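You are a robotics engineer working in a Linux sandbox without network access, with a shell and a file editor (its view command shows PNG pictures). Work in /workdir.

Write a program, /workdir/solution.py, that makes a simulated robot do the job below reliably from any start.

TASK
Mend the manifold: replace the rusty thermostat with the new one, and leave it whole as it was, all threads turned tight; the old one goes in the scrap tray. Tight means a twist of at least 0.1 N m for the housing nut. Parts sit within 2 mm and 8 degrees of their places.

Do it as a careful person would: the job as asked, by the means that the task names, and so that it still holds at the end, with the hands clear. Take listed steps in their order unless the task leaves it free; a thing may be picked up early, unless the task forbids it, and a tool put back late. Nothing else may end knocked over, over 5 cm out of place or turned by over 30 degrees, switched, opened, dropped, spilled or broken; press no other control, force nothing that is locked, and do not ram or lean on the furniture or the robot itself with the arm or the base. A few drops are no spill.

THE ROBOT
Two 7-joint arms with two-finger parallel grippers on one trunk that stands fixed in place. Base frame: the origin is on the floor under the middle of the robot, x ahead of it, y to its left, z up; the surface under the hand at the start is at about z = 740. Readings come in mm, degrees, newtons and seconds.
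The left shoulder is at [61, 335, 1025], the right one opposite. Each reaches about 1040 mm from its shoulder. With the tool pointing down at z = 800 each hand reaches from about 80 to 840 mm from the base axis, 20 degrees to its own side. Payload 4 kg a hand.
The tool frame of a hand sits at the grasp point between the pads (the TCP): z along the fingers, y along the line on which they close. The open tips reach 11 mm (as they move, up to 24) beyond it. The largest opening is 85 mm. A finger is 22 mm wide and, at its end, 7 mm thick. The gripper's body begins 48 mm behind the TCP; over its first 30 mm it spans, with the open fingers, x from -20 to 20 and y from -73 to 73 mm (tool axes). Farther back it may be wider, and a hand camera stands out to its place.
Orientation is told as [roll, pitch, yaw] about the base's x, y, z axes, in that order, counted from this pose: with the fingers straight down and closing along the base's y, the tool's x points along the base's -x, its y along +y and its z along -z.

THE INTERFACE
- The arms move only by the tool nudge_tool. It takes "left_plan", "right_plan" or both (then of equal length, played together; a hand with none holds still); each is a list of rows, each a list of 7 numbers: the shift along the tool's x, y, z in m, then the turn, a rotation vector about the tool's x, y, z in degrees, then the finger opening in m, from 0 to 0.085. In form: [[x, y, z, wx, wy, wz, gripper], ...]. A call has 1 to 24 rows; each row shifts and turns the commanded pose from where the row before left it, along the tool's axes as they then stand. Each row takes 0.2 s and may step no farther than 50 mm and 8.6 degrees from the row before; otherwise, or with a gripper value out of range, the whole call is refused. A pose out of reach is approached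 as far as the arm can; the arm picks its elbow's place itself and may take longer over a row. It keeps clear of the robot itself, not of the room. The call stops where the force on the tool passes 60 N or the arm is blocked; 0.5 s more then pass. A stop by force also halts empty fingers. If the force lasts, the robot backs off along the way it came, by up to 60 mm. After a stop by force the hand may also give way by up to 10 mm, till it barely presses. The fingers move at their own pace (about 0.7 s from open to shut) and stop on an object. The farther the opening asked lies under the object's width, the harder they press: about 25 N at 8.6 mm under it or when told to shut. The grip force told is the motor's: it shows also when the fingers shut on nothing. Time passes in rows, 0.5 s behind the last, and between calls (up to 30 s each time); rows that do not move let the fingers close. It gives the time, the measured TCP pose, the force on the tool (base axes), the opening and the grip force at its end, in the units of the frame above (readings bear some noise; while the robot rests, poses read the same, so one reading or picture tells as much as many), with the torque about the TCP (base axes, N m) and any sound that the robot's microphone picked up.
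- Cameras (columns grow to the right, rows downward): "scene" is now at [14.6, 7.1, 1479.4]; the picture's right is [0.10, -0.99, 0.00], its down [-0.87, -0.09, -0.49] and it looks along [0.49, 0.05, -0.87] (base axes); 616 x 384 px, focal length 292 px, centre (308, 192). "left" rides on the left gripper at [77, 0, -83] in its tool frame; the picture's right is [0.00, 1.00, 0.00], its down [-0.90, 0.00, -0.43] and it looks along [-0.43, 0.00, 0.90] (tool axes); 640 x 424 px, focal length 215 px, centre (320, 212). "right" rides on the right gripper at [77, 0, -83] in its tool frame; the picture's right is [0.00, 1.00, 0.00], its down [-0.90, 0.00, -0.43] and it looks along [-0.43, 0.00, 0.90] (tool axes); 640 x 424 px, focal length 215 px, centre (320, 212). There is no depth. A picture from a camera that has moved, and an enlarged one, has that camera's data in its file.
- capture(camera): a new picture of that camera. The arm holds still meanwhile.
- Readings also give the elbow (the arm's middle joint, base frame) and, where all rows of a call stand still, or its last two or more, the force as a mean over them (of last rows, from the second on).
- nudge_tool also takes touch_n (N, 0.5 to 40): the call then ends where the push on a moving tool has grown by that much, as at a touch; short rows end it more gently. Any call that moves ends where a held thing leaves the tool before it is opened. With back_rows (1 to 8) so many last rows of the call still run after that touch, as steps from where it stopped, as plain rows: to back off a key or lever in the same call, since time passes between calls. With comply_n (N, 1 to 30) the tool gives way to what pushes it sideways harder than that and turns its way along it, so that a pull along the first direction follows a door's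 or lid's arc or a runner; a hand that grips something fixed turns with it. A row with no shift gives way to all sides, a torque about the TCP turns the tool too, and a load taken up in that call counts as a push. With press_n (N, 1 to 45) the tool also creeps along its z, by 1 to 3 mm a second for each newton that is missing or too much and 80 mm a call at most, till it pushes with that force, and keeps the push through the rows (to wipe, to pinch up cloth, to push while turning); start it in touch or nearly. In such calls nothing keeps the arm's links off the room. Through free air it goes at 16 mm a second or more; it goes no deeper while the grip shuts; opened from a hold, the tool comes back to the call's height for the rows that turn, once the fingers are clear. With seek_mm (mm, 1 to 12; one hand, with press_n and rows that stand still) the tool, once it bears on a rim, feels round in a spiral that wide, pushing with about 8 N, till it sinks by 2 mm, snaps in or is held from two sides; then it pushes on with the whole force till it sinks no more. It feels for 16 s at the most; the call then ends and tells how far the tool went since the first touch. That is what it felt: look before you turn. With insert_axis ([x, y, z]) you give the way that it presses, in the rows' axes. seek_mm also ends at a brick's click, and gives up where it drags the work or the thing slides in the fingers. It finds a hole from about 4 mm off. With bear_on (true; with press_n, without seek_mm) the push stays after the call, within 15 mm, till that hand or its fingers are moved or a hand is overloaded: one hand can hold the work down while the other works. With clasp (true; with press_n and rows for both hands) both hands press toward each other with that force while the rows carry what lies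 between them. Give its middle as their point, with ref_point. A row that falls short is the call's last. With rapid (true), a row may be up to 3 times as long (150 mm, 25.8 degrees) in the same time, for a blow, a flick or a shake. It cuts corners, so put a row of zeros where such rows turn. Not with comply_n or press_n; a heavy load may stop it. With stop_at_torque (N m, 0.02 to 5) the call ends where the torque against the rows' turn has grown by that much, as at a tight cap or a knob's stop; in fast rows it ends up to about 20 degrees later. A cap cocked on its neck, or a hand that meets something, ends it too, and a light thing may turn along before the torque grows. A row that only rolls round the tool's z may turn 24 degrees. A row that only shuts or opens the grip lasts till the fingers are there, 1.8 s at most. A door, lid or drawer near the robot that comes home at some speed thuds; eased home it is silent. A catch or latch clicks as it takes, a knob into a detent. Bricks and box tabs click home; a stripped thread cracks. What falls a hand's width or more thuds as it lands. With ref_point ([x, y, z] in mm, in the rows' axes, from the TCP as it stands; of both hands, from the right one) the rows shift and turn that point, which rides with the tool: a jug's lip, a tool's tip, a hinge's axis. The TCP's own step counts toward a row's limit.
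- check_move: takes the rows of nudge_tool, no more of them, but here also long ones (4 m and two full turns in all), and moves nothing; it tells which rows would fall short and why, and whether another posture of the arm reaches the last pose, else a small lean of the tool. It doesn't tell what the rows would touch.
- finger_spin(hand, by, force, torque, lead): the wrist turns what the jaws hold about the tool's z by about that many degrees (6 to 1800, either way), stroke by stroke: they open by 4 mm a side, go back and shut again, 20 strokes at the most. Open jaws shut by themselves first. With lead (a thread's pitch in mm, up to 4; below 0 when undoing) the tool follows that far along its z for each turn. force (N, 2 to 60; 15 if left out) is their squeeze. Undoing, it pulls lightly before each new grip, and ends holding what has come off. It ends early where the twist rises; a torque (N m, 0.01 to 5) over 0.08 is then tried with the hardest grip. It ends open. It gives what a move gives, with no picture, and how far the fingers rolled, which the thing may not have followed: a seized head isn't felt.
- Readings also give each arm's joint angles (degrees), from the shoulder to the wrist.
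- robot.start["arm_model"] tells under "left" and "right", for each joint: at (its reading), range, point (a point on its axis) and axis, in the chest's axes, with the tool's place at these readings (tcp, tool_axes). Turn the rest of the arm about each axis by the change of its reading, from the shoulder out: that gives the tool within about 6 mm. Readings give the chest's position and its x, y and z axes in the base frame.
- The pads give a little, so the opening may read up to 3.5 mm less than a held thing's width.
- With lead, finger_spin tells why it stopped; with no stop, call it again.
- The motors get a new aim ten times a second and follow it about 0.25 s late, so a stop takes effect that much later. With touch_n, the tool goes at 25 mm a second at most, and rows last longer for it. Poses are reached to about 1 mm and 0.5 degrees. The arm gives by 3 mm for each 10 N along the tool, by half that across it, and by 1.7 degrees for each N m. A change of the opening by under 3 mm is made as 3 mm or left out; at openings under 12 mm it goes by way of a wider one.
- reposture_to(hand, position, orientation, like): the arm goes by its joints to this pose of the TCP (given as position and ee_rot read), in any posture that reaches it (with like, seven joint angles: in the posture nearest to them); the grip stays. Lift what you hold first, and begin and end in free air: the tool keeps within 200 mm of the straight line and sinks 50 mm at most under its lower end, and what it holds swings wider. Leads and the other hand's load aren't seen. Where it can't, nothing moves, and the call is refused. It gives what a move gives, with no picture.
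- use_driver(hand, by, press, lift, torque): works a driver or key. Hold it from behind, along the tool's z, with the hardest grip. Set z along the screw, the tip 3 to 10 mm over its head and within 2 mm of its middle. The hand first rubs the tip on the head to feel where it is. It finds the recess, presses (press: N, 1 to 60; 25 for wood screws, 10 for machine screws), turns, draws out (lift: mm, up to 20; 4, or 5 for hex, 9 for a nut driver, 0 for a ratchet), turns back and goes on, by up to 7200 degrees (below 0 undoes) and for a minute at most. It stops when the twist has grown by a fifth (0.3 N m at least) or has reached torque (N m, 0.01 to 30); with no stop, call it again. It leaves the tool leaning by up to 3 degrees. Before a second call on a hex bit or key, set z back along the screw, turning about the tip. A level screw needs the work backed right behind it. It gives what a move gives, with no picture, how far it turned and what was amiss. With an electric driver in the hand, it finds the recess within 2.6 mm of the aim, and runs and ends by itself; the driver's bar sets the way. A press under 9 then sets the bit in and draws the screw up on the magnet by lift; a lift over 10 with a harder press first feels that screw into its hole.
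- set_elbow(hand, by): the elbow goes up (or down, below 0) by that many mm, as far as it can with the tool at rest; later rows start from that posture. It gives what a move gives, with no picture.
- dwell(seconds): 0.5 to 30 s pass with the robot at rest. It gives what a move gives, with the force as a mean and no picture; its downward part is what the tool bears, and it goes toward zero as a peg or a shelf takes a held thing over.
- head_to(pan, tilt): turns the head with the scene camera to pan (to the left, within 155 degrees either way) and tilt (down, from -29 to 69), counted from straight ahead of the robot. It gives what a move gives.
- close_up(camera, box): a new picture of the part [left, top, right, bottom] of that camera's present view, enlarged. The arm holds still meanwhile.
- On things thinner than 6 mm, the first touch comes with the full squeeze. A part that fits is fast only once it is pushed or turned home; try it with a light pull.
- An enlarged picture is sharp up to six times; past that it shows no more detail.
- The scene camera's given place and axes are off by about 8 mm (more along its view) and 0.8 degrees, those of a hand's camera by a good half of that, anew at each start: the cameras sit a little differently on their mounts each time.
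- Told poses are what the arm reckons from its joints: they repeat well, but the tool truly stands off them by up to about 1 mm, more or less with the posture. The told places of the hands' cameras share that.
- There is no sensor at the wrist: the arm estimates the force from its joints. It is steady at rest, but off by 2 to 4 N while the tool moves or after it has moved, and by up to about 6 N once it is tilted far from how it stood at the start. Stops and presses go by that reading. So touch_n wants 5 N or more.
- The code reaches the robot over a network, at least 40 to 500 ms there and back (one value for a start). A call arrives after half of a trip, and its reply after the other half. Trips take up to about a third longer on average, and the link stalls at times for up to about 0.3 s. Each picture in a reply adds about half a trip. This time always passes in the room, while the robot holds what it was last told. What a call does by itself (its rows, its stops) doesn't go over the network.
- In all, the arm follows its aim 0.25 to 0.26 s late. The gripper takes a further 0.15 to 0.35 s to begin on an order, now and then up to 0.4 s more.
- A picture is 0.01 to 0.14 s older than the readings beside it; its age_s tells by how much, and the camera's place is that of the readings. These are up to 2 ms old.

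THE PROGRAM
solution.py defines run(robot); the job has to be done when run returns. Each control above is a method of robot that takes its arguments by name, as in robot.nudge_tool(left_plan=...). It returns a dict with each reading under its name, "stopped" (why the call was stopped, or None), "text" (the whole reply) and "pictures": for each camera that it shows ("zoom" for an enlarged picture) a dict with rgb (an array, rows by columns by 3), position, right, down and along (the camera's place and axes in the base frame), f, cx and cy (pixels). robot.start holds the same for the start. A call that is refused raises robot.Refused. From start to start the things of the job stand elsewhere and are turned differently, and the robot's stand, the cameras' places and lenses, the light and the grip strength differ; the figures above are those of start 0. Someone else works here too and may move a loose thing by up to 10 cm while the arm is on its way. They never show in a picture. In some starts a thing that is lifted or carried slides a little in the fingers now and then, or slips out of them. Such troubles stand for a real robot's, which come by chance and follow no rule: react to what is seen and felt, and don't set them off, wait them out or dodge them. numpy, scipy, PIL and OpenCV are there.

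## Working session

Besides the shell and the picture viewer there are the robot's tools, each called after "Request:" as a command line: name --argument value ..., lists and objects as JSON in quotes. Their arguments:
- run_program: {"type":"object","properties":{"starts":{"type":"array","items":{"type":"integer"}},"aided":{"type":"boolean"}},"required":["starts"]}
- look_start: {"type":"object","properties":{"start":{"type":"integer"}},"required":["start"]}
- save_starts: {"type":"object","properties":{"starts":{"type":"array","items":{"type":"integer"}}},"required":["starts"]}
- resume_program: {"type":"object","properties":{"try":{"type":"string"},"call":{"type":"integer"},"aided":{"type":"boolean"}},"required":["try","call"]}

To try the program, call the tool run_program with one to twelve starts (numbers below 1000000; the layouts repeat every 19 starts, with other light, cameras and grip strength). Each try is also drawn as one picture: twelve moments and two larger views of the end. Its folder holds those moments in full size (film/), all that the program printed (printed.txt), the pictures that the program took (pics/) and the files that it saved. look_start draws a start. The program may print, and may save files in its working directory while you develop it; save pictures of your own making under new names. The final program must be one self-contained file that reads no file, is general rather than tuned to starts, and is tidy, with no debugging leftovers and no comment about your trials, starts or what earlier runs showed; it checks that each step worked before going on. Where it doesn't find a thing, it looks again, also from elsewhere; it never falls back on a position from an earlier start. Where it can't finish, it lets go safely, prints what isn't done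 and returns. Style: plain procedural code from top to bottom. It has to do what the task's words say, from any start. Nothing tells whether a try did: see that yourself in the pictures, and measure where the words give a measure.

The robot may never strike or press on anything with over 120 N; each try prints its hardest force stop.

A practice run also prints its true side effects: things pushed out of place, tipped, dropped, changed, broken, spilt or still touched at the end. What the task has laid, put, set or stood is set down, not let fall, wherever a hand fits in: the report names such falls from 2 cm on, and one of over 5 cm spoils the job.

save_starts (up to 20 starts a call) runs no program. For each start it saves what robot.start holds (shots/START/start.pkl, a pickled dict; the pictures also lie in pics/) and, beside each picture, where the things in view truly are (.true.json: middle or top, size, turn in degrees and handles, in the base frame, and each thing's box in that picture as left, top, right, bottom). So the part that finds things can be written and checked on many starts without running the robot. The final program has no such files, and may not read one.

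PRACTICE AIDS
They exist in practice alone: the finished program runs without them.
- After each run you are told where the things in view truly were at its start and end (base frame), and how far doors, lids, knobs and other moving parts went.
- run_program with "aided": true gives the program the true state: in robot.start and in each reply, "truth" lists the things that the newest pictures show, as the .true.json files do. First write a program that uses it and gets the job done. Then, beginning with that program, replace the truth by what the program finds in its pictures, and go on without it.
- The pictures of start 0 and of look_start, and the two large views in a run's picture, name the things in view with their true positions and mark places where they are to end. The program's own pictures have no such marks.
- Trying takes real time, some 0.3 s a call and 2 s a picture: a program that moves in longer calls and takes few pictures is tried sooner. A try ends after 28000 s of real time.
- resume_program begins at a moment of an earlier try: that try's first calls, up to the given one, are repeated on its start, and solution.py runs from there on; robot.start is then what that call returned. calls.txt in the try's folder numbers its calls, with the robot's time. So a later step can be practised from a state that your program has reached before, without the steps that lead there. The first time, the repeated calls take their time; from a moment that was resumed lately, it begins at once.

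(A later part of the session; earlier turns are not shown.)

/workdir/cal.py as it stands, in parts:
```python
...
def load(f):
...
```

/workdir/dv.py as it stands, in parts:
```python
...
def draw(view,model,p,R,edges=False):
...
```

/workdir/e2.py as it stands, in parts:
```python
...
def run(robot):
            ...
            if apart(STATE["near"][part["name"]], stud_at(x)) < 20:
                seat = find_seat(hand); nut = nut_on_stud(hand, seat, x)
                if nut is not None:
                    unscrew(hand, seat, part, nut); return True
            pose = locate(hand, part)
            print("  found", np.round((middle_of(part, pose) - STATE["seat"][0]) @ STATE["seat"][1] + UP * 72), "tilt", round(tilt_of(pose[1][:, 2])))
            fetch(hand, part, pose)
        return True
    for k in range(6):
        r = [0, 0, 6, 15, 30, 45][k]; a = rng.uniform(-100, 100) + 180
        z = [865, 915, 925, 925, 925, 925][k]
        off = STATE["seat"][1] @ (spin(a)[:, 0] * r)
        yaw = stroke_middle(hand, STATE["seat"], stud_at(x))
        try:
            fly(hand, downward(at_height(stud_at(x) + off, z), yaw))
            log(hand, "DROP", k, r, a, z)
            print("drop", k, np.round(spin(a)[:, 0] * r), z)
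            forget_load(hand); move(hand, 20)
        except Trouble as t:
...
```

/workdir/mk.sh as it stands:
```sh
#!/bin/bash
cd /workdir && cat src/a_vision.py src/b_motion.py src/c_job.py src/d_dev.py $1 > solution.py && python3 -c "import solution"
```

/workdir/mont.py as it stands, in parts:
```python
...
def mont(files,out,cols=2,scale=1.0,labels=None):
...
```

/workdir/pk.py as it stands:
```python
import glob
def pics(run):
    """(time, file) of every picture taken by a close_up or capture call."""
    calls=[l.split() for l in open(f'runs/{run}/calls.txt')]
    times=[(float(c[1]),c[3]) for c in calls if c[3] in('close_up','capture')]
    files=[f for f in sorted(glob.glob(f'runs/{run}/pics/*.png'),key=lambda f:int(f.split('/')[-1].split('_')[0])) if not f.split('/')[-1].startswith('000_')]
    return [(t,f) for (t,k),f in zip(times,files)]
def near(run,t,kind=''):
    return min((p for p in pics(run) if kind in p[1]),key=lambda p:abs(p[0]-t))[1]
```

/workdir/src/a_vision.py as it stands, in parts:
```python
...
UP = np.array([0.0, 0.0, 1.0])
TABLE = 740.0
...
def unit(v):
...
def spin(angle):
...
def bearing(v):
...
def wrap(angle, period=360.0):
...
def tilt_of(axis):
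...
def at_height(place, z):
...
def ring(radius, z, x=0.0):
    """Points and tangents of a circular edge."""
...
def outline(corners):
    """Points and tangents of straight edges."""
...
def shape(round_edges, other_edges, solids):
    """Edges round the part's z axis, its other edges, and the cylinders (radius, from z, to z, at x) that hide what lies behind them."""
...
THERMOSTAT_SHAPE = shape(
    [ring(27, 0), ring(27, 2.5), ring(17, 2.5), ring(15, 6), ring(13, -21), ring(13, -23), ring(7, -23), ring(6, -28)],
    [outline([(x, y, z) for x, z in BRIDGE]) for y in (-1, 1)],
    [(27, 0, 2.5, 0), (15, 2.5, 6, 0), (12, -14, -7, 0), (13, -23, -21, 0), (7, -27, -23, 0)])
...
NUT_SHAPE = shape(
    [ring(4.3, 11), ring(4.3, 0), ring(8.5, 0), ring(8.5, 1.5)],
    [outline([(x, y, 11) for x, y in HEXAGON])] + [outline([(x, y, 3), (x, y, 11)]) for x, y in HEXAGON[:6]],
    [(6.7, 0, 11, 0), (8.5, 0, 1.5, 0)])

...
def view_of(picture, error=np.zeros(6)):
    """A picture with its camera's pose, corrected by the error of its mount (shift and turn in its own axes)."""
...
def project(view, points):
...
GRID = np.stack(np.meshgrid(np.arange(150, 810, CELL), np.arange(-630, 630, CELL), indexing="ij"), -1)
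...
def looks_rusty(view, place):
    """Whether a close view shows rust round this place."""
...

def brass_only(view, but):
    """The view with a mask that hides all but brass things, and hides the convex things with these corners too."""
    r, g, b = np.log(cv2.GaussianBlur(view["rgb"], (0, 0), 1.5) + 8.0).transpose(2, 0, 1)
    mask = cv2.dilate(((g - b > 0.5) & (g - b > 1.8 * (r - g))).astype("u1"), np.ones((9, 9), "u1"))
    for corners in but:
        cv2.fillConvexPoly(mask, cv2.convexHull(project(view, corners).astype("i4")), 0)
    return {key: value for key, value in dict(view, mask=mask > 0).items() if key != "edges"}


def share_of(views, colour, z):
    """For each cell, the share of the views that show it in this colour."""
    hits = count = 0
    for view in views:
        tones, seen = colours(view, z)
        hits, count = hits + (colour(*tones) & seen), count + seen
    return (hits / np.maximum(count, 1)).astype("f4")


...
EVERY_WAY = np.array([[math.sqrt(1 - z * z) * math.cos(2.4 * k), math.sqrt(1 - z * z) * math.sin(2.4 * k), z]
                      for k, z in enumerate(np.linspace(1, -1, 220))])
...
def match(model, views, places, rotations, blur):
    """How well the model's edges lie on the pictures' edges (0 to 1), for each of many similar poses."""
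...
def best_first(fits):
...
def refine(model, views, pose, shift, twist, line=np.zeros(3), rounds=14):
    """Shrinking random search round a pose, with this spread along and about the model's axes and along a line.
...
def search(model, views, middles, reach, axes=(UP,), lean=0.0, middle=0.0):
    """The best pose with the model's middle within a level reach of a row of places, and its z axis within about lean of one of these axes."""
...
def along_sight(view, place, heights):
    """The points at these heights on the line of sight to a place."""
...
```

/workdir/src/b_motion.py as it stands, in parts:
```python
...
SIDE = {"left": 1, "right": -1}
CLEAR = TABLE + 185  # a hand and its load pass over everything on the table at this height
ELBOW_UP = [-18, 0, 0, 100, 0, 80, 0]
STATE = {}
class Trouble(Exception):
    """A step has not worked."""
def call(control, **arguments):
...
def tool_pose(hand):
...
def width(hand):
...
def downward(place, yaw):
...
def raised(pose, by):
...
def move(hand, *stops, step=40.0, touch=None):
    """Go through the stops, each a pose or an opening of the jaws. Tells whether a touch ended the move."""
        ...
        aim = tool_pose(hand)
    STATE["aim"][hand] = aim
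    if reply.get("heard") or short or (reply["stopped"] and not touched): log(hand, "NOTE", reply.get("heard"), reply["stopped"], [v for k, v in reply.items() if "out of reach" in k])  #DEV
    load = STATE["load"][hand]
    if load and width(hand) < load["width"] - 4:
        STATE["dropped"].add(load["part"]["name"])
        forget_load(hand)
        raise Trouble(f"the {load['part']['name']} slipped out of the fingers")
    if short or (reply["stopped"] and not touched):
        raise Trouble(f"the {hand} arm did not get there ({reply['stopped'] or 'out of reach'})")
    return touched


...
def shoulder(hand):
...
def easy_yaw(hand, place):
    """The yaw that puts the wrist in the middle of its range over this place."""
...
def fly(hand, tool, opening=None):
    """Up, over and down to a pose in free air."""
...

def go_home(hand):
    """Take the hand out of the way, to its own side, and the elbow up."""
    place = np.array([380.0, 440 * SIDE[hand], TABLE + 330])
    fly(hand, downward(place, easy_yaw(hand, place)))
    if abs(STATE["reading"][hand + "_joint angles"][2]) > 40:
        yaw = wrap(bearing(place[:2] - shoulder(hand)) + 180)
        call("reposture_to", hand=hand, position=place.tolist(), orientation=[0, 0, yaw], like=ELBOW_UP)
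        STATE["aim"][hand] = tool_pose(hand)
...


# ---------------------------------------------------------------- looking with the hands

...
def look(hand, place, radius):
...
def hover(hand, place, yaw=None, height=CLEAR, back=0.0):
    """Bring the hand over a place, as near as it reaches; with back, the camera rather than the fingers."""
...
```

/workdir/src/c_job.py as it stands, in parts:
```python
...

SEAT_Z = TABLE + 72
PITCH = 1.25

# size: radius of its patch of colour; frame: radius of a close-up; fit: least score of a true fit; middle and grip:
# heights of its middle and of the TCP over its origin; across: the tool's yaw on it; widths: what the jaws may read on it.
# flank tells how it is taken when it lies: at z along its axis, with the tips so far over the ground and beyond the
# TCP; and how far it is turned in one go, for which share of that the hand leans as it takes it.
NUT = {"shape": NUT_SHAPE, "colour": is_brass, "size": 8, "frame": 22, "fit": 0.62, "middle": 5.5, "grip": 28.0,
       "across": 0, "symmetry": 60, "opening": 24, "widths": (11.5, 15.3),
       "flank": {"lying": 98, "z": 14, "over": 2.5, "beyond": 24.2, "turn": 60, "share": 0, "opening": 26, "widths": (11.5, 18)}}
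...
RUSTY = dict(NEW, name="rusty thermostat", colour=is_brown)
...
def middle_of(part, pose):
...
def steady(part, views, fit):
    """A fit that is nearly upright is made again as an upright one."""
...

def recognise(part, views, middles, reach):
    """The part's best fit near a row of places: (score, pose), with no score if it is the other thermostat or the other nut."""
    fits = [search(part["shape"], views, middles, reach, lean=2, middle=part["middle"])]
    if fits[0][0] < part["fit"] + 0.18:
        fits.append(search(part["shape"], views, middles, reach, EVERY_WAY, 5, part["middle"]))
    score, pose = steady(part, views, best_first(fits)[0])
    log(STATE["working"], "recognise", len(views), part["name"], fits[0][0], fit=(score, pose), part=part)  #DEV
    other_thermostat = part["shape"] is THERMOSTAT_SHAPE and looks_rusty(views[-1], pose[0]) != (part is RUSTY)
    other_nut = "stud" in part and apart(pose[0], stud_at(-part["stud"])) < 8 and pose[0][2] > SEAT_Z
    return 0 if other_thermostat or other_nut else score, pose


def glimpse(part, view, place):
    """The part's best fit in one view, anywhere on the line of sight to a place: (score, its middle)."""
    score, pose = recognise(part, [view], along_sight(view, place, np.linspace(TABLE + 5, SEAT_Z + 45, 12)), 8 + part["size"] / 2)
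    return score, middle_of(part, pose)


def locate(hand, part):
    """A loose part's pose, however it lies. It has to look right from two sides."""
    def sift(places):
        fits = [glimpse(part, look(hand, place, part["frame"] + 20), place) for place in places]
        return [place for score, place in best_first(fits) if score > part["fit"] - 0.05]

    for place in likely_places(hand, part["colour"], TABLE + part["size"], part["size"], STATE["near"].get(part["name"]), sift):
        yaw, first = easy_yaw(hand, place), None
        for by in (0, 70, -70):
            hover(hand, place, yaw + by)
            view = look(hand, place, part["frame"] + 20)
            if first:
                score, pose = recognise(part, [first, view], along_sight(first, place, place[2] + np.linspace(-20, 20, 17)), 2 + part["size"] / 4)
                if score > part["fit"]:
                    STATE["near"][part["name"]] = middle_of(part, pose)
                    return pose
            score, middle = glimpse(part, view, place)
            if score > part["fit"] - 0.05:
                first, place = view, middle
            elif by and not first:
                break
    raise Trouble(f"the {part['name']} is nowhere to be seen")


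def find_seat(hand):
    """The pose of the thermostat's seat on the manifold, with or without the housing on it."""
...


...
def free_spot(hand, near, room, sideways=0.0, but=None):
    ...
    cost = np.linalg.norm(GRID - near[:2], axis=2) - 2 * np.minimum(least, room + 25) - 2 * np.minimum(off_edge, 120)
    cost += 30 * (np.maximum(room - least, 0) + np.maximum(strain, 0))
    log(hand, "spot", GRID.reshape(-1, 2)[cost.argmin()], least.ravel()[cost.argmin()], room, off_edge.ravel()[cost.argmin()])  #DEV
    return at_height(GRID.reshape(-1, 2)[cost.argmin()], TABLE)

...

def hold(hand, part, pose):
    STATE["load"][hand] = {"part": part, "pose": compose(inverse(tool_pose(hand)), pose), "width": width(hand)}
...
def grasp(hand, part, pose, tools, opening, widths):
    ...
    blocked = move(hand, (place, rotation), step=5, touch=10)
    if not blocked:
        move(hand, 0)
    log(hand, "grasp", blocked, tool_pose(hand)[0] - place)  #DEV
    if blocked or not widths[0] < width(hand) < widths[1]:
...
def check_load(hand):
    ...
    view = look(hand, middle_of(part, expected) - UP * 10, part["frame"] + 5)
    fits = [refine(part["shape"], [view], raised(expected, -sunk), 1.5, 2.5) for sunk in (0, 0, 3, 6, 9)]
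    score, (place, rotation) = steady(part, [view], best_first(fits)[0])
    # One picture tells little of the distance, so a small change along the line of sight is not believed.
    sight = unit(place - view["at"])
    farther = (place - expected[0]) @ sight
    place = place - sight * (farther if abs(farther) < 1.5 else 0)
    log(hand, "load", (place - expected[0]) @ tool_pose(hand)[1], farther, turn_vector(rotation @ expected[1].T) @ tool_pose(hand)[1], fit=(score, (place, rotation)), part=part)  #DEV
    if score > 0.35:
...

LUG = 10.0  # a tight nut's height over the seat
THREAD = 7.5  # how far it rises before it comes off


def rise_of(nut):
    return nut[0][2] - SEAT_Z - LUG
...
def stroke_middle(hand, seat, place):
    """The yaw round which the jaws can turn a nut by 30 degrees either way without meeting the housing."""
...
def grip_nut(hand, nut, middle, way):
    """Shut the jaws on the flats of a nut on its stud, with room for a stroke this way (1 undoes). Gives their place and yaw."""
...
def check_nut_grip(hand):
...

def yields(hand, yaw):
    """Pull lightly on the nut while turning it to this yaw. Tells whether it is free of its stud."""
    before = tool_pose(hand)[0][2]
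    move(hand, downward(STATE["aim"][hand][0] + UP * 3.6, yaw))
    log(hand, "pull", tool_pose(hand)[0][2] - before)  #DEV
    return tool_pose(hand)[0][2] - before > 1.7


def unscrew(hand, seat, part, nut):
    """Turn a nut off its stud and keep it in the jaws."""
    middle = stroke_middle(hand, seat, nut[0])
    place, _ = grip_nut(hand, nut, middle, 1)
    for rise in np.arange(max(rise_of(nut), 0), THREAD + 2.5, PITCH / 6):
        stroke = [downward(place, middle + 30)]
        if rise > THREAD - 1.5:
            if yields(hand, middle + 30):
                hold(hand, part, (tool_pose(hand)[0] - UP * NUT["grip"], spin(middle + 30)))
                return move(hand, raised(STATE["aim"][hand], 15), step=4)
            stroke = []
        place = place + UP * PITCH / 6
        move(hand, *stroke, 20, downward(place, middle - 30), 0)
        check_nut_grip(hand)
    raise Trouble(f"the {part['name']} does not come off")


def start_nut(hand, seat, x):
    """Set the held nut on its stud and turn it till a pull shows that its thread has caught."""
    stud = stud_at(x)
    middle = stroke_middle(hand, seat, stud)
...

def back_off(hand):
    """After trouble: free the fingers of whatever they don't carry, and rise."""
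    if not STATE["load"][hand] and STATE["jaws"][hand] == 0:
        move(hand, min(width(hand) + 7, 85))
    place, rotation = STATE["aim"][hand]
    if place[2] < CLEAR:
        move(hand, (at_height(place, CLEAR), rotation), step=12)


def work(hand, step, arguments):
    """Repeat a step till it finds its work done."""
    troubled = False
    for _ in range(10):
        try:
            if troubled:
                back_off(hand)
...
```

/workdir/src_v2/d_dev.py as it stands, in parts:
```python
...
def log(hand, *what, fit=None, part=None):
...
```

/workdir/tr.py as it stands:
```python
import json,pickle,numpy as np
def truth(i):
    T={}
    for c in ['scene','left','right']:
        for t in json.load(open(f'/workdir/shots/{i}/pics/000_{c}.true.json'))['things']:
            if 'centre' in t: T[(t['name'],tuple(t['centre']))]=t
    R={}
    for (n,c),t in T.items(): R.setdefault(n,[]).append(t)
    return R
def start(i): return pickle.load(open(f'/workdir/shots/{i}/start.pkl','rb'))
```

```bash
cd /workdir && sed -i 's/ring(8.5, 1.5)\]/ring(8.5, 2)]/; s/outline(\[(x, y, 3), (x, y, 11)\])/outline([(x, y, 2), (x, y, 11)])/; s/(8.5, 0, 1.5, 0)/(8.5, 0, 2, 0)/' src/a_vision.py && cat > t43.py <<'E'
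from dv import *
from pk import *
import re
def err_of(run):
    l=[l for l in open(f'runs/{run}/log.txt') if ' r calibrated' in l][0]
    return np.array(re.search(r'\[(.*?)\]',l)[1].split(),float)
def nut(hole=4.3,R=8.5,th=2,hx=7.5,low=False):
    H=[(hx*math.cos(k*math.pi/3),hx*math.sin(k*math.pi/3)) for k in range(7)]
    return shape([ring(hole,11),ring(hole,0),ring(R,0),ring(R,th)],[outline([(x,y,11) for x,y in H])]+[outline([(x,y,th),(x,y,11)]) for x,y in H[:6]]+([outline([(x,y,th) for x,y in H])] if low else []),[(6.45 if low else 6.7,0,11,0),(R,0,th,0)])
cases=[]
for run in ['019_start%d'%s for s in (0,1,3,8,9,11,16,18)]:
    for l in open(f'runs/{run}/log.txt'):
        m=re.match(r'\s*([\d.]+) r load .*score ([\d.]+) at \[(.*?)\] tilt ([\d.]+) yaw ([-\d.]+) \| off \[(.*?)\] tilt 0 .*\| w (12\.[6-9]|13)',l)
        if m:
            p=np.array(m[3].split(),float)-np.array(m[6].split(),float)+[0,0,0.0]
            cases.append((run,view_of(load(near(run,float(m[1]),'zoom')),err_of(run)),p,spin(float(m[5]))))
print(len(cases))
ims=[]
for name,kw in [('base',{}),('low',dict(low=True)),('hole4.0',dict(hole=4.0)),('hole4.15',dict(hole=4.15)),('hole4.5',dict(hole=4.5))]:
    model=nut(**kw); E=[];S=[]
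    for run,v,p,R in cases:
        s=unit(p-v['at'])
        sc,(q,Q)=best_first(refine(model,[v],(p,R),1,[0,0,2],s*3) for _ in range(3))[0]
        E.append((q-p)@s);S.append(sc)
        if name=='base' and len(ims)<6 and len(E)%5==0:
            im=draw(v,model,q,Q,True); u,w=project(v,q+5.5*Q[:,2]).astype(int); n=int(14*v['f']/np.linalg.norm(q-v['at']))
            ims.append(cv2.resize(im[max(w-n,0):w+n,max(u-n,0):u+n],(480,480),interpolation=cv2.INTER_CUBIC))
    print(name,'score %.3f depth err mean %.2f sd %.2f'%(np.mean(S),np.mean(E),np.std(E)))
mont(ims,'tmp/m.png',3,1)
E
python3 t43.py
```

```text
26
base score 0.747 depth err mean 0.02 sd 0.77
low score 0.756 depth err mean 0.05 sd 0.83
hole4.0 score 0.693 depth err mean -0.24 sd 1.08
hole4.15 score 0.724 depth err mean -0.30 sd 0.79
hole4.5 score 0.730 depth err mean 0.73 sd 0.74
```

View /workdir/tmp/m.png

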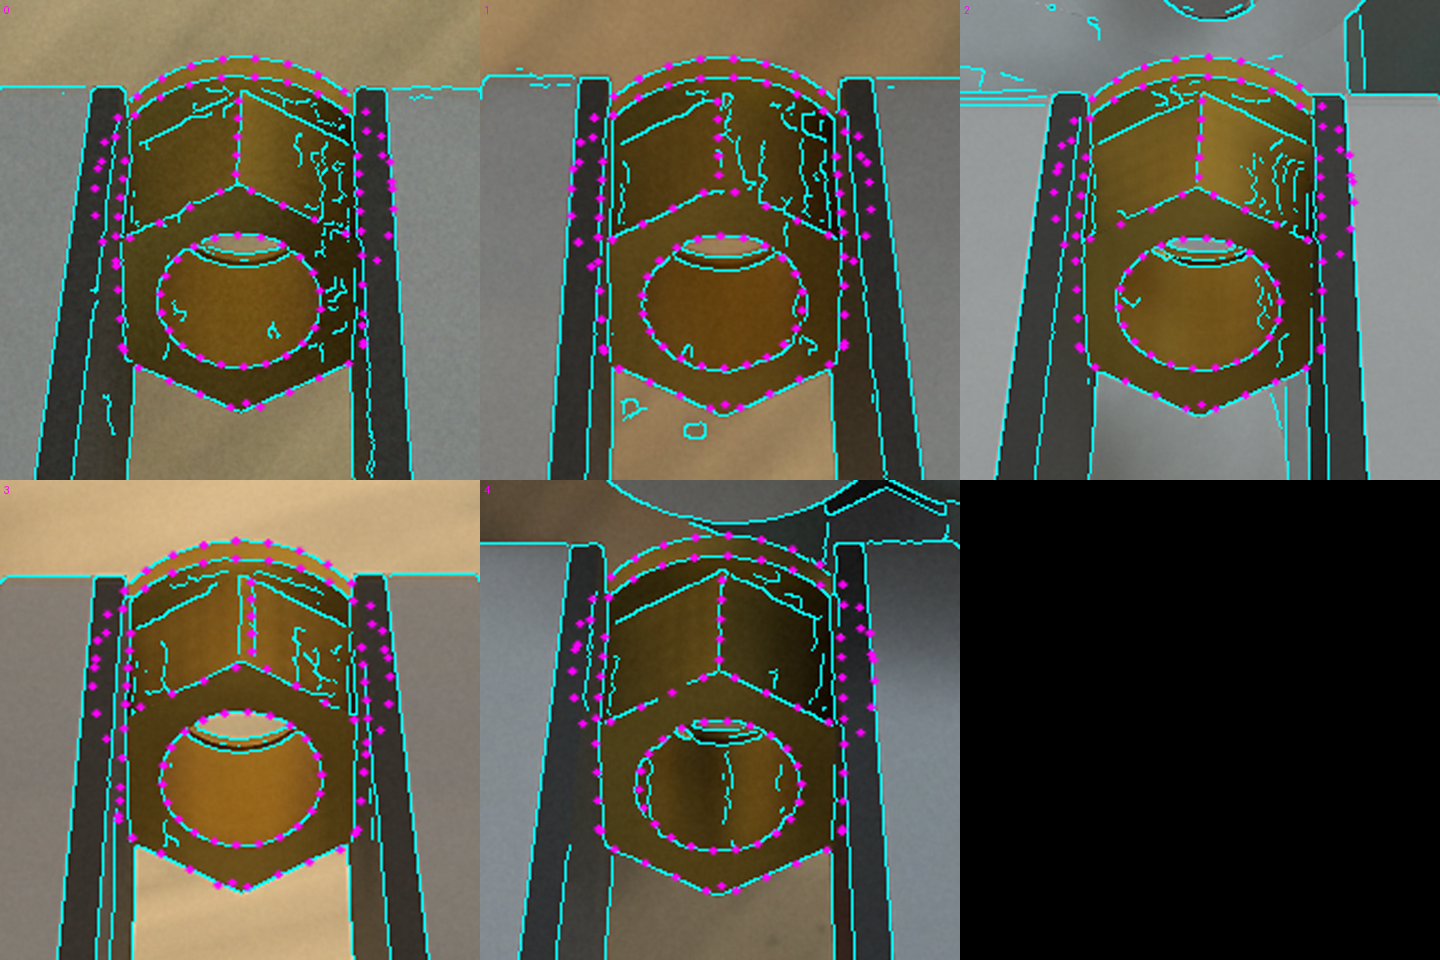

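```bash
cd /workdir && python3 - <<'E'
a=open('src/a_vision.py').read()
old=a[a.index('def brass_only'):a.index('def share_of(views')]
new='''def brass_near(view, place, but):
    """The brass patch of a close view that is nearest to a place, leaving out the convex things with these corners.

    Gives a point on the line of sight to it and the view without its other edges, or None.
    """
    r, g, b = np.log(cv2.GaussianBlur(view["rgb"], (0, 0), 1.5) + 8.0).transpose(2, 0, 1)
    mask = cv2.dilate(((g - b > 0.5) & (g - b > 1.8 * (r - g))).astype("u1"), np.ones((9, 9), "u1"))
    for corners in but:
        cv2.fillConvexPoly(mask, cv2.convexHull(project(view, corners).astype("i4")), 0)
    count, labels, sizes, middles = cv2.connectedComponentsWithStats(mask)
    distance = np.linalg.norm(place - view["at"])
    large = [k for k in range(1, count) if sizes[k, cv2.CC_STAT_AREA] * (distance / view["f"]) ** 2 > 70]
    if not large:
        return None
    k = min(large, key=lambda k: np.linalg.norm(middles[k] - project(view, place)))
    sight = unit(view["axes"] @ [*(middles[k] - view["centre"]), view["f"]])
    return view["at"] + sight * distance, dict(view, mask=labels == k)


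'''
a=a.replace(old,new)
open('src/a_vision.py','w').write(a)

b=open('src/b_motion.py').read()
old=b[b.index('def go_home'):b.index('# ---------------------------------------------------------------- looking with')]
new='''def home_of(hand):
    return np.array([380.0, 440 * SIDE[hand], TABLE + 330])


def unwind(hand):
    """Go home by the joints, into a posture with the elbow up and every joint far from its ends."""
    yaw = wrap(bearing(home_of(hand)[:2] - shoulder(hand)) + 180)
    call("reposture_to", hand=hand, position=home_of(hand).tolist(), orientation=[0, 0, yaw], like=ELBOW_UP)
    STATE["aim"][hand] = tool_pose(hand)
    log(hand, "repostured", tool_pose(hand)[0], STATE["reading"]["stopped"])  #DEV


def go_home(hand):
    """Take the hand out of the way, to its own side."""
    fly(hand, downward(home_of(hand), easy_yaw(hand, home_of(hand))))
    if abs(STATE["reading"][hand + "_joint angles"][2]) > 40:
        unwind(hand)


'''
b=b.replace(old,new)
b=b.replace('''    if short or (reply["stopped"] and not touched):
        raise''','''    if short or (reply["stopped"] and not touched):
        STATE["cramped"] = short
        raise''')
open('src/b_motion.py','w').write(b)

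c=open('src/c_job.py').read()
old=c[c.index('def recognise'):c.index('def find_seat')]
new='''def recognise(part, views, middles, reach):
    """The part's best fit near a row of places: (score, pose), with no score if it is the other thermostat."""
    fits = [search(part["shape"], views, middles, reach, lean=2, middle=part["middle"])]
    if fits[0][0] < part["fit"] + 0.18:
        fits.append(search(part["shape"], views, middles, reach, EVERY_WAY, 5, part["middle"]))
    score, pose = steady(part, views, best_first(fits)[0])
    log(STATE["working"], "recognise", len(views), part["name"], fits[0][0], fit=(score, pose), part=part)  #DEV
    other = part["shape"] is THERMOSTAT_SHAPE and looks_rusty(views[-1], pose[0]) != (part is RUSTY)
    return 0 if other else score, pose


def glimpse(hand, part, place):
    """The part's best fit in a picture of this place, at any height: (score, its middle, the view)."""
    view, reach = look(hand, place, part["frame"] + 20), 8 + part["size"] / 2
    if "stud" in part:
        other_brass = [((35, 55), (38, 73), (-54, -34)), ((-55, -35), (-73, -38), (-54, -34)),
                       (-part["stud"] + np.array([-9, 9]), (-9, 9), (LUG, LUG + 19))]
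        corners = [np.reshape(np.meshgrid(*box), (3, 8)).T @ STATE["seat"][1].T + STATE["seat"][0] for box in other_brass]
        patch = brass_near(view, place, corners)
        if patch is None:
            return 0, place, view
        (place, view), reach = patch, 5
    score, pose = recognise(part, [view], along_sight(view, place, np.linspace(TABLE + 5, SEAT_Z + 45, 20)), reach)
    return score, middle_of(part, pose), view


def locate(hand, part):
    """A loose part's pose, however it lies. It has to look right from two sides."""
    def sift(places):
        return [middle for score, middle, _ in best_first(glimpse(hand, part, place) for place in places) if score > part["fit"]]

    for place in likely_places(hand, part["colour"], TABLE + part["size"], part["size"], STATE["near"].get(part["name"]), sift):
        yaw, first = easy_yaw(hand, place), None
        for by in (0, 70, -70):
            hover(hand, place, yaw + by)
            score, middle, view = glimpse(hand, part, place)
            if first:
                middles = along_sight(first, place, place[2] + np.linspace(-20, 20, 17))
                both, pose = recognise(part, [first, view], middles, 2 + part["size"] / 4)
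                if both > part["fit"]:
                    STATE["near"][part["name"]] = middle_of(part, pose)
                    return pose
            if score > part["fit"]:
                first, place = view, middle
            elif by and not first:
                break
    raise Trouble(f"the {part['name']} is nowhere to be seen")


'''
c=c.replace(old,new)
c=c.replace('"fit": 0.62, "middle": 5.5','"fit": 0.58, "middle": 5.5')
c=c.replace('''SEAT_Z = TABLE + 72
PITCH = 1.25
''','''SEAT_Z = TABLE + 72
LUG = 10.0  # a tight nut's height over the seat
THREAD = 7.5  # how far it rises before it comes off
PITCH = 1.25
''')
c=c.replace('''LUG = 10.0  # a tight nut's height over the seat
THREAD = 7.5  # how far it rises before it comes off


def rise_of''','''def rise_of''')
c=c.replace('''def hold(hand''','''def onto_flange(tool):
    """Stops that shut the jaws on a standing nut as low as can be, with their tips resting on its flange."""
    return [14.5, raised(tool, -2.8), 0]


def hold(hand''')
c=c.replace('''    if not blocked:
        move(hand, 0)
''','''    if not blocked:
        move(hand, *(onto_flange((place, rotation)) if "stud" in part and tilt_of(seen[1][:, 2]) < 5 else [0]))
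''')
c=c.replace('''    fits = [refine(part["shape"], [view], raised(expected, -sunk), 1.5, 2.5) for sunk in (0, 0, 3, 6, 9)]
    score, (place, rotation) = steady(part, [view], best_first(fits)[0])
    # One picture tells little of the distance, so a small change along the line of sight is not believed.
    sight = unit(place - view["at"])
    farther = (place - expected[0]) @ sight
    place = place - sight * (farther if abs(farther) < 1.5 else 0)
''','''    sight = unit(expected[0] - view["at"])
    fits = [refine(part["shape"], [view], raised(expected, -sunk), 1.2, 2.5, 3 * sight) for sunk in (0, 0, 2, 4, 6, 9)]
    score, (place, rotation) = steady(part, [view], best_first(fits)[0])
    # One picture tells little of the distance, and a load slides down rather than sideways.
    farther = (place - expected[0])[:2] @ sight[:2] / (sight[:2] @ sight[:2] + 0.01)
    place = place - sight * np.clip(farther / 2, -0.8, 0.8)
''')
old=c[c.index('def yields'):c.index('def start_nut')]
new='''def yields(hand, yaw):
    """Pull lightly on the nut while turning it to this yaw. Tells whether it is free of its stud."""
    before = tool_pose(hand)[0][2]
    move(hand, downward(at_height(STATE["aim"][hand][0], before + 3.6), yaw))
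    log(hand, "pull", tool_pose(hand)[0][2] - before)  #DEV
    return tool_pose(hand)[0][2] - before > 1.7


def unscrew(hand, seat, part, nut):
    """Turn a nut off its stud and keep it in the jaws."""
    middle = stroke_middle(hand, seat, nut[0])
    place, _ = grip_nut(hand, nut, middle, 1)
    for rise in np.arange(min(max(rise_of(nut), 0), THREAD), THREAD + 2.5, PITCH / 6):
        stroke = [downward(place, middle + 30)]
        if rise > THREAD - 1.5:
            if yields(hand, middle + 30):
                hold(hand, part, (tool_pose(hand)[0] - UP * (NUT["grip"] - 1.8), spin(middle + 30)))
                return move(hand, raised(STATE["aim"][hand], 15), step=4)
            stroke = []
        place = place + UP * PITCH / 6
        back = downward(place, middle - 30)
        move(hand, *stroke, 20, back, *(onto_flange(back) if rise > THREAD - 1.5 else [0]))
        log(hand, "regrip", tool_pose(hand)[0][2] - place[2]) if rise > THREAD - 1.5 else 0  #DEV
        check_nut_grip(hand)
    raise Trouble(f"the {part['name']} does not come off")


'''
c=c.replace(old,new)
old=c[c.index('def back_off'):c.index('def work(')]
new='''def back_off(hand):
    """After trouble: free the fingers of whatever they don't carry and rise; an arm at the end of its reach starts afresh."""
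    if not STATE["load"][hand] and STATE["jaws"][hand] == 0:
        move(hand, min(width(hand) + 7, 85))
    cramped, (place, rotation) = STATE.pop("cramped", False), STATE["aim"][hand]
    try:
        move(hand, (at_height(place, max(place[2], TABLE + 360 if cramped else CLEAR)), rotation), step=15)
    except Trouble:
        cramped = STATE.pop("cramped", False)
    if cramped:
        STATE["misses"] += 1
        unwind(hand)


'''
c=c.replace(old,new)
c=c.replace('''    cost += 30 * (np.maximum(room - least, 0) + np.maximum(strain, 0))
''','''    cost += 30 * (np.maximum(room - least, 0) + np.maximum(strain, 0)) + sideways / 15 * np.maximum(-SIDE[hand] * GRID[..., 1], 0)
''')
open('src/c_job.py','w').write(c)
E
sed -i 's/for k in range(6):/for k in range(7):/; s/r = \[0, 0, 6, 15, 30, 45\]\[k\]/r = [90, 45, 30, 20, 60, 12, 6][k]/; s/z = \[865, 915, 925, 925, 925, 925\]\[k\]/z = [925, 925, 925, 925, 925, 880, 880][k]/' e2.py
cat >> e2.py <<'E'


_likely = likely_places
def likely_places(*a, **k):
    t0 = STATE["reading"]["clock"]
    for p in _likely(*a, **k):
        if STATE["reading"]["clock"] - t0 > 150: raise SystemExit("search too long")
        yield p
    raise SystemExit("search exhausted")
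E
./mk.sh e2.py; python3 -c "import ast;ast.parse(open('solution.py').read())"
```

```text
(no output)
```

Request:
run_program --starts '[0,1,3,8,11,16]' --aided true

```text
start 0: the program ran to its end; ended at 756 s after 414 calls; force stops 0; side effects: none; picture: runs/022_start0/film.png
truly, at the start (base frame, mm): water manifold middle [436.0, -94.0, 785.0], turned -57.0 degrees; thermostat middle [384.0, 294.0, 762.0], turned -149.0 degrees; thermostat housing middle [442.0, -90.0, 845.0], turned -57.0 degrees; housing nut middle [416.0, -51.0, 827.0], turned -57.0 degrees; housing nut middle [468.0, -129.0, 827.0], turned -57.0 degrees; scrap tray top [461.0, -308.0, 744.0], turned -92.0 degrees; spare part board middle [462.0, 241.0, 760.0], turned -56.0 degrees; thermostat leaflet middle [699.0, -4.0, 873.0], turned -80.0 degrees; scrap tray middle [461.0, -308.0, 754.0], turned -92.0 degrees
truly, at the end (base frame, mm): water manifold middle [436.0, -94.0, 785.0], turned -57.0 degrees; thermostat middle [384.0, 294.0, 762.0], turned -149.0 degrees; thermostat housing middle [442.0, -90.0, 845.0], turned -57.0 degrees; housing nut middle [416.0, -51.0, 827.0], turned -56.0 degrees; housing nut middle [555.0, -198.0, 745.0], turned -163.0 degrees; scrap tray top [461.0, -308.0, 744.0], turned -92.0 degrees; scrap tray middle [461.0, -308.0, 754.0], turned -92.0 degrees; red plug middle [487.0, 567.0, 748.0], turned 0.0 degrees; spare part board middle [462.0, 241.0, 760.0], turned -56.0 degrees; red plug middle [522.0, 602.0, 748.0], turned 0.0 degrees; red plug middle [557.0, 572.0, 748.0], turned 0.0 degrees; red plug middle [592.0, 607.0, 748.0], turned 0.0 degrees; orange t-shirt middle [438.0, -720.0, 751.0], its own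 corners (two of the hem, then the upper outer ends) [[596.0, -674.0, 748.0], [596.0, -766.0, 750.0], [493.0, -820.0, 750.0], [493.0, -619.0, 750.0]], the middle of its top edge [621.0, -719.0, 742.0], 29% lying open; black plug middle [627.0, 617.0, 748.0], turned 0.0 degrees
drop 0 [-89. -16.   0.] 925
  found [-139.  -19.    5.] tilt 0
  regained 20 s
drop 1 [-45.  -5.   0.] 925
  found [-92.  -5.  19.] tilt 0
  regained 20 s
drop 2 [-9. 28.  0.] 925
  found [-56.  28.  42.] tilt 0
Trouble: the first nut is no longer where it was
  found [-56.  28.  41.] tilt 0
Trouble: the jaws missed the first nut
  found [-235.    6.    5.] tilt 0
  regained 109 s
drop 3 [-13. -16.   0.] 925
  found [-125. -118.    7.] tilt 103
  regained 92 s
drop 4 [-31. -52.   0.] 925
  found [-80. -52.  19.] tilt 0
  regained 20 s
drop 5 [ -7. -10.   0.] 880
  found [-112. -115.    7.] tilt 92
Trouble: the jaws missed the first nut
  found [-112. -115.    8.] tilt 92
  regained 113 s
drop 6 [-5. -3.  0.] 880
  found [-157.  -89.    7.] tilt 96
  regained 96 s

start 1: the program ran to its end; ended at 608 s after 310 calls; force stops 0; side effects: none; picture: runs/022_start1/film.png
truly, at the start (base frame, mm): water manifold middle [597.0, 12.0, 785.0], turned -82.0 degrees; thermostat middle [575.0, 295.0, 773.0], turned -162.0 degrees; thermostat housing middle [605.0, 13.0, 845.0], turned -82.0 degrees; housing nut middle [598.0, 60.0, 827.0], turned -82.0 degrees; housing nut middle [611.0, -33.0, 827.0], turned -82.0 degrees; scrap tray top [543.0, -306.0, 744.0], turned -99.0 degrees; scrap tray middle [543.0, -306.0, 754.0], turned -99.0 degrees; spare part board middle [519.0, 277.0, 760.0], turned -108.0 degrees
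truly, at the end (base frame, mm): water manifold middle [597.0, 12.0, 785.0], turned -82.0 degrees; thermostat middle [575.0, 295.0, 773.0], turned -162.0 degrees; thermostat housing middle [605.0, 13.0, 845.0], turned -82.0 degrees; housing nut middle [598.0, 60.0, 827.0], turned -82.0 degrees; housing nut middle [677.0, 148.0, 747.0], turned -54.0 degrees; scrap tray top [543.0, -306.0, 744.0], turned -99.0 degrees; spare part board middle [519.0, 277.0, 760.0], turned -108.0 degrees; scrap tray middle [543.0, -306.0, 754.0], turned -99.0 degrees; red plug middle [587.0, 567.0, 748.0], turned 0.0 degrees; red plug middle [622.0, 602.0, 748.0], turned 0.0 degrees; red plug middle [657.0, 572.0, 748.0], turned 0.0 degrees
drop 0 [-43.  79.   0.] 925
  found [-90.  80.   6.] tilt 0
  regained 19 s
drop 1 [-27.  36.   0.] 925
  found [-118.   40.    9.] tilt 0
  regained 18 s
drop 2 [-26.  16.   0.] 925
  found [-73.  17.  42.] tilt 0
  regained 46 s
drop 3 [ -7. -19.   0.] 925
  found [-92. -95.   7.] tilt 171
Trouble: something is in the way of the first nut
  regained 51 s
drop 4 [-35. -49.   0.] 925
  found [124. -90.   8.] tilt 101
Trouble: the right arm did not get there (out of reach)
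  found [124. -90.   9.] tilt 101
Trouble: the right arm did not get there (out of reach)
  found [124. -90.   8.] tilt 101
Trouble: the right arm did not get there (out of reach)
  found [124. -90.   9.] tilt 101
Trouble: the right arm did not get there (out of reach)
  found [124. -90.  10.] tilt 102
Trouble: the right arm did not get there (out of reach)
  found [124. -90.   9.] tilt 101
Trouble: the right arm did not get there (out of reach)
  found [124. -90.   8.] tilt 101
Trouble: the right arm did not get there (out of reach)
  found [124. -90.   9.] tilt 101
Trouble: the right arm did not get there (out of reach)
  found [124. -90.   9.] tilt 101
Trouble: the right arm did not get there (out of reach)
  found [124. -90.   9.] tilt 101
Trouble: the right arm did not get there (out of reach)
  LOST 233 s

start 3: the program ran to its end; ended at 704 s after 429 calls; force stops 0; side effects: none; picture: runs/022_start3/film.png
truly, at the start (base frame, mm): water manifold middle [368.0, -96.0, 785.0], turned -92.0 degrees; thermostat middle [391.0, 247.0, 774.0], turned -122.0 degrees; thermostat housing middle [375.0, -96.0, 845.0], turned -92.0 degrees; housing nut middle [377.0, -49.0, 827.0], turned -92.0 degrees; housing nut middle [374.0, -143.0, 827.0], turned -92.0 degrees; scrap tray top [410.0, -349.0, 744.0], turned -99.0 degrees; thermostat leaflet middle [631.0, -64.0, 873.0], turned -80.0 degrees; scrap tray middle [410.0, -349.0, 754.0], turned -99.0 degrees; spare part board middle [365.0, 280.0, 760.0], turned -84.0 degrees
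truly, at the end (base frame, mm): water manifold middle [368.0, -96.0, 785.0], turned -92.0 degrees; thermostat middle [391.0, 247.0, 774.0], turned -122.0 degrees; thermostat housing middle [375.0, -96.0, 845.0], turned -92.0 degrees; housing nut middle [377.0, -49.0, 827.0], turned -92.0 degrees; housing nut middle [396.0, -141.0, 784.0], turned -33.0 degrees; scrap tray top [410.0, -349.0, 744.0], turned -99.0 degrees; scrap tray middle [410.0, -349.0, 754.0], turned -99.0 degrees; red plug middle [437.0, 567.0, 748.0], turned 0.0 degrees; spare part board middle [365.0, 280.0, 760.0], turned -84.0 degrees; red plug middle [507.0, 572.0, 748.0], turned 0.0 degrees; red plug middle [472.0, 602.0, 748.0], turned 0.0 degrees; red plug middle [542.0, 607.0, 748.0], turned 0.0 degrees; black plug middle [577.0, 617.0, 748.0], turned 0.0 degrees; orange t-shirt middle [388.0, -720.0, 751.0], its own corners (two of the hem, then the upper outer ends) [[546.0, -674.0, 748.0], [546.0, -766.0, 750.0], [443.0, -820.0, 750.0], [443.0, -619.0, 750.0]], the middle of its top edge [571.0, -719.0, 742.0], 29% lying open
drop 0 [-50. -75.   0.] 925
  found [-96. -75.   5.] tilt 0
  regained 18 s
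drop 1 [-17.  42.   0.] 925
  found [-60.  70.   8.] tilt 93
Trouble: the jaws missed the first nut
  found [-60.  70.   7.] tilt 92
Trouble: the jaws missed the first nut
  found [-60.  70.   7.] tilt 92
Trouble: the jaws missed the first nut
  found [-60.  70.   7.] tilt 93
Trouble: the jaws missed the first nut
  found [-60.  70.   8.] tilt 93
  regained 169 s
drop 2 [-14.  27.   0.] 925
  found [-59.  27.  41.] tilt 0
Trouble: the first nut is no longer where it was
  found [-59.  27.  42.] tilt 0
  regained 61 s
drop 3 [ -6. -19.   0.] 925
  found [-44. -22.  44.] tilt 103
Trouble: there is no room for the hand at the first nut
  found [-44. -22.  44.] tilt 103
Trouble: there is no room for the hand at the first nut
  found [-44. -22.  43.] tilt 99
Trouble: there is no room for the hand at the first nut
  found [-45. -22.  44.] tilt 102
Trouble: there is no room for the hand at the first nut
  found [-44. -22.  43.] tilt 103
Trouble: there is no room for the hand at the first nut
  found [-44. -22.  44.] tilt 103
Trouble: there is no room for the hand at the first nut
  found [-44. -22.  45.] tilt 102
Trouble: there is no room for the hand at the first nut
  found [-45. -22.  43.] tilt 103
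Trouble: there is no room for the hand at the first nut
  found [-44. -22.  44.] tilt 101
Trouble: there is no room for the hand at the first nut
  found [-44. -22.  44.] tilt 102
Trouble: there is no room for the hand at the first nut
  LOST 224 s

start 8: the program ran to its end; ended at 687 s after 393 calls; force stops 0; side effects: none; picture: runs/022_start8/film.png
truly, at the start (base frame, mm): water manifold middle [311.0, 106.0, 785.0], turned -83.0 degrees; thermostat middle [480.0, 344.0, 763.0], turned -164.0 degrees; thermostat housing middle [318.0, 107.0, 845.0], turned -83.0 degrees; housing nut middle [312.0, 153.0, 827.0], turned -83.0 degrees; housing nut middle [324.0, 60.0, 827.0], turned -83.0 degrees; rusty thermostat middle [318.0, 107.0, 805.0], turned -83.0 degrees; scrap tray top [382.0, -242.0, 744.0], turned -86.0 degrees; thermostat leaflet middle [623.0, 85.0, 873.0], turned -81.0 degrees; spare part board middle [393.0, 358.0, 760.0], turned -92.0 degrees; scrap tray middle [382.0, -242.0, 754.0], turned -86.0 degrees
truly, at the end (base frame, mm): water manifold middle [311.0, 106.0, 785.0], turned -83.0 degrees; thermostat middle [480.0, 344.0, 763.0], turned -164.0 degrees; thermostat housing middle [318.0, 107.0, 845.0], turned -83.0 degrees; housing nut middle [312.0, 153.0, 827.0], turned -83.0 degrees; housing nut middle [334.0, -56.0, 745.0], turned 155.0 degrees; rusty thermostat middle [318.0, 107.0, 805.0], turned -83.0 degrees; scrap tray top [382.0, -242.0, 744.0], turned -86.0 degrees; spare part board middle [393.0, 358.0, 760.0], turned -92.0 degrees; orange t-shirt middle [388.0, -620.0, 751.0], its own corners (two of the hem, then the upper outer ends) [[546.0, -574.0, 748.0], [546.0, -666.0, 750.0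], [443.0, -720.0, 750.0], [443.0, -519.0, 750.0]], the middle of its top edge [571.0, -619.0, 742.0], 29% lying open; scrap tray middle [382.0, -242.0, 754.0], turned -86.0 degrees; red plug middle [437.0, 667.0, 748.0], turned 0.0 degrees; red plug middle [507.0, 672.0, 748.0], turned 0.0 degrees; red plug middle [472.0, 702.0, 748.0], turned 0.0 degrees
drop 0 [-65. -62.   0.] 925
  found [-112.  -63.    6.] tilt 0
  regained 20 s
drop 1 [-38.  24.   0.] 925
  found [-85.  24.  20.] tilt 0
Trouble: the jaws missed the first nut
  found [-85.  24.  21.] tilt 0
  regained 43 s
drop 2 [-25. -16.   0.] 925
  found [-71. -17.  41.] tilt 0
  regained 49 s
drop 3 [-10. -17.   0.] 925
  found [ -46. -116.    9.] tilt 93
  regained 75 s
drop 4 [-22. -56.   0.] 925
  found [-77. -81.   9.] tilt 96
  regained 90 s
drop 5 [ -1. -12.   0.] 880
  found [ -46. -120.    6.] tilt 0
  regained 47 s
drop 6 [-4. -4.  0.] 880
  found [-251.   53.    6.] tilt 96
  regained 97 s

start 11: the program ran to its end; ended at 778 s after 439 calls; force stops 0; side effects: none; picture: runs/022_start11/film.png
truly, at the start (base frame, mm): water manifold middle [429.0, -15.0, 785.0], turned -37.0 degrees; thermostat middle [401.0, 359.0, 777.0], turned -98.0 degrees; thermostat housing middle [433.0, -9.0, 845.0], turned -37.0 degrees; housing nut middle [396.0, 20.0, 827.0], turned -37.0 degrees; housing nut middle [471.0, -37.0, 827.0], turned -37.0 degrees; rusty thermostat middle [433.0, -9.0, 805.0], turned -37.0 degrees; scrap tray top [413.0, -267.0, 744.0], turned -101.0 degrees; spare part board middle [401.0, 359.0, 760.0], turned -98.0 degrees; thermostat leaflet middle [705.0, 48.0, 873.0], turned -83.0 degrees; scrap tray middle [413.0, -267.0, 754.0], turned -101.0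 degrees
truly, at the end (base frame, mm): water manifold middle [429.0, -15.0, 785.0], turned -37.0 degrees; thermostat middle [401.0, 359.0, 777.0], turned -98.0 degrees; thermostat housing middle [433.0, -9.0, 845.0], turned -37.0 degrees; housing nut middle [396.0, 20.0, 827.0], turned -37.0 degrees; housing nut middle [437.0, -87.0, 748.0], turned 138.0 degrees; scrap tray top [413.0, -267.0, 744.0], turned -101.0 degrees; spare part board middle [401.0, 359.0, 760.0], turned -98.0 degrees; scrap tray middle [413.0, -267.0, 754.0], turned -101.0 degrees; orange t-shirt middle [438.0, -620.0, 751.0], its own corners (two of the hem, then the upper outer ends) [[595.0, -574.0, 748.0], [595.0, -666.0, 750.0], [493.0, -720.0, 750.0], [493.0, -519.0, 750.0]], the middle of its top edge [621.0, -620.0, 742.0], 29% lying open; red plug middle [487.0, 667.0, 748.0], turned 0.0 degrees; red plug middle [557.0, 672.0, 748.0], turned 0.0 degrees; red plug middle [522.0, 702.0, 748.0], turned 0.0 degrees
drop 0 [ -1. -90.   0.] 925
  found [-47. -89.   5.] tilt 0
  regained 19 s
drop 1 [-41.  19.   0.] 925
  found [-88.  19.  20.] tilt 0
  regained 20 s
drop 2 [-30.  -5.   0.] 925
  found [-117.  -41.    7.] tilt 93
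  regained 64 s
drop 3 [-15.  13.   0.] 925
  found [-68.  16.  43.] tilt 96
Trouble: the first nut is no longer where it was
  found [-68.  16.  44.] tilt 96
  regained 115 s
drop 4 [  5. -60.   0.] 925
  found [ -41. -133.    7.] tilt 103
  regained 76 s
drop 5 [-9. -8.  0.] 880
  found [-137.  -69.    7.] tilt 103
  regained 90 s
drop 6 [-2.  6.  0.] 880
  found [-50.  61.   9.] tilt 93
Trouble: there is no room for the hand at the first nut
  found [-50.  61.   7.] tilt 92
Trouble: there is no room for the hand at the first nut
  found [-50.  61.   8.] tilt 93
Trouble: there is no room for the hand at the first nut
  found [-50.  61.   8.] tilt 92
Trouble: there is no room for the hand at the first nut
  found [-50.  61.   8.] tilt 93
Trouble: there is no room for the hand at the first nut
  found [-50.  61.   8.] tilt 92
Trouble: there is no room for the hand at the first nut
  found [-50.  61.   8.] tilt 93
Trouble: there is no room for the hand at the first nut
  found [-50.  61.   8.] tilt 92
Trouble: there is no room for the hand at the first nut
  found [-50.  61.   8.] tilt 92
Trouble: there is no room for the hand at the first nut
  found [-50.  61.   8.] tilt 93
Trouble: there is no room for the hand at the first nut
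  LOST 128 s

start 16: the program ran to its end; ended at 610 s after 290 calls; force stops 0; side effects: none; picture: runs/022_start16/film.png
truly, at the start (base frame, mm): water manifold middle [359.0, -62.0, 785.0], turned -46.0 degrees; thermostat middle [413.0, 297.0, 774.0], turned -35.0 degrees; thermostat housing middle [365.0, -56.0, 845.0], turned -46.0 degrees; housing nut middle [332.0, -23.0, 827.0], turned -46.0 degrees; housing nut middle [397.0, -90.0, 827.0], turned -46.0 degrees; rusty thermostat middle [365.0, -56.0, 805.0], turned -46.0 degrees; scrap tray top [386.0, -318.0, 744.0], turned -114.0 degrees; thermostat leaflet middle [637.0, 43.0, 873.0], turned -84.0 degrees; scrap tray middle [386.0, -318.0, 754.0], turned -114.0 degrees; spare part board middle [383.0, 332.0, 760.0], turned -109.0 degrees
truly, at the end (base frame, mm): water manifold middle [359.0, -62.0, 785.0], turned -46.0 degrees; thermostat middle [413.0, 297.0, 774.0], turned -35.0 degrees; thermostat housing middle [364.0, -57.0, 845.0], turned -46.0 degrees; housing nut middle [332.0, -23.0, 827.0], turned -46.0 degrees; housing nut middle [355.0, -146.0, 748.0], turned -147.0 degrees; scrap tray top [386.0, -318.0, 744.0], turned -114.0 degrees; spare part board middle [383.0, 332.0, 760.0], turned -109.0 degrees; scrap tray middle [386.0, -318.0, 754.0], turned -114.0 degrees; red plug middle [437.0, 617.0, 748.0], turned 0.0 degrees; red plug middle [507.0, 622.0, 748.0], turned 0.0 degrees; orange t-shirt middle [388.0, -670.0, 751.0], its own corners (two of the hem, then the upper outer ends) [[545.0, -624.0, 748.0], [545.0, -716.0, 750.0], [443.0, -770.0, 750.0], [443.0, -569.0, 750.0]], the middle of its top edge [571.0, -670.0, 742.0], 29% lying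 open; red plug middle [472.0, 652.0, 748.0], turned 0.0 degrees; red plug middle [542.0, 657.0, 748.0], turned 0.0 degrees; black plug middle [577.0, 667.0, 748.0], turned 0.0 degrees
drop 0 [-61. -66.   0.] 925
  found [-108.  -66.    6.] tilt 0
  regained 20 s
drop 1 [-44.  -9.   0.] 925
  found [-91.  -9.  20.] tilt 0
  regained 21 s
drop 2 [-18. -24.   0.] 925
  found [-64. -23.  42.] tilt 0
  regained 55 s
drop 3 [-5. 19.  0.] 925
  found [-57.  69.   7.] tilt 102
Trouble: the jaws missed the first nut
  found [-57.  69.   7.] tilt 103
Trouble: the jaws missed the first nut
  found [-57.  68.   8.] tilt 103
Trouble: the jaws missed the first nut
  found [-57.  69.   7.] tilt 102
Trouble: the jaws missed the first nut
  found [-57.  69.   7.] tilt 102
Trouble: the jaws missed the first nut
  found [-57.  68.   8.] tilt 103
Trouble: the jaws missed the first nut
  found [-57.  68.   7.] tilt 103
Trouble: the jaws missed the first nut
  found [-57.  69.   8.] tilt 103
Trouble: the jaws missed the first nut
  found [-57.  68.   7.] tilt 102
Trouble: the jaws missed the first nut
  found [-57.  68.   7.] tilt 103
Trouble: the jaws missed the first nut
  LOST 264 s
```

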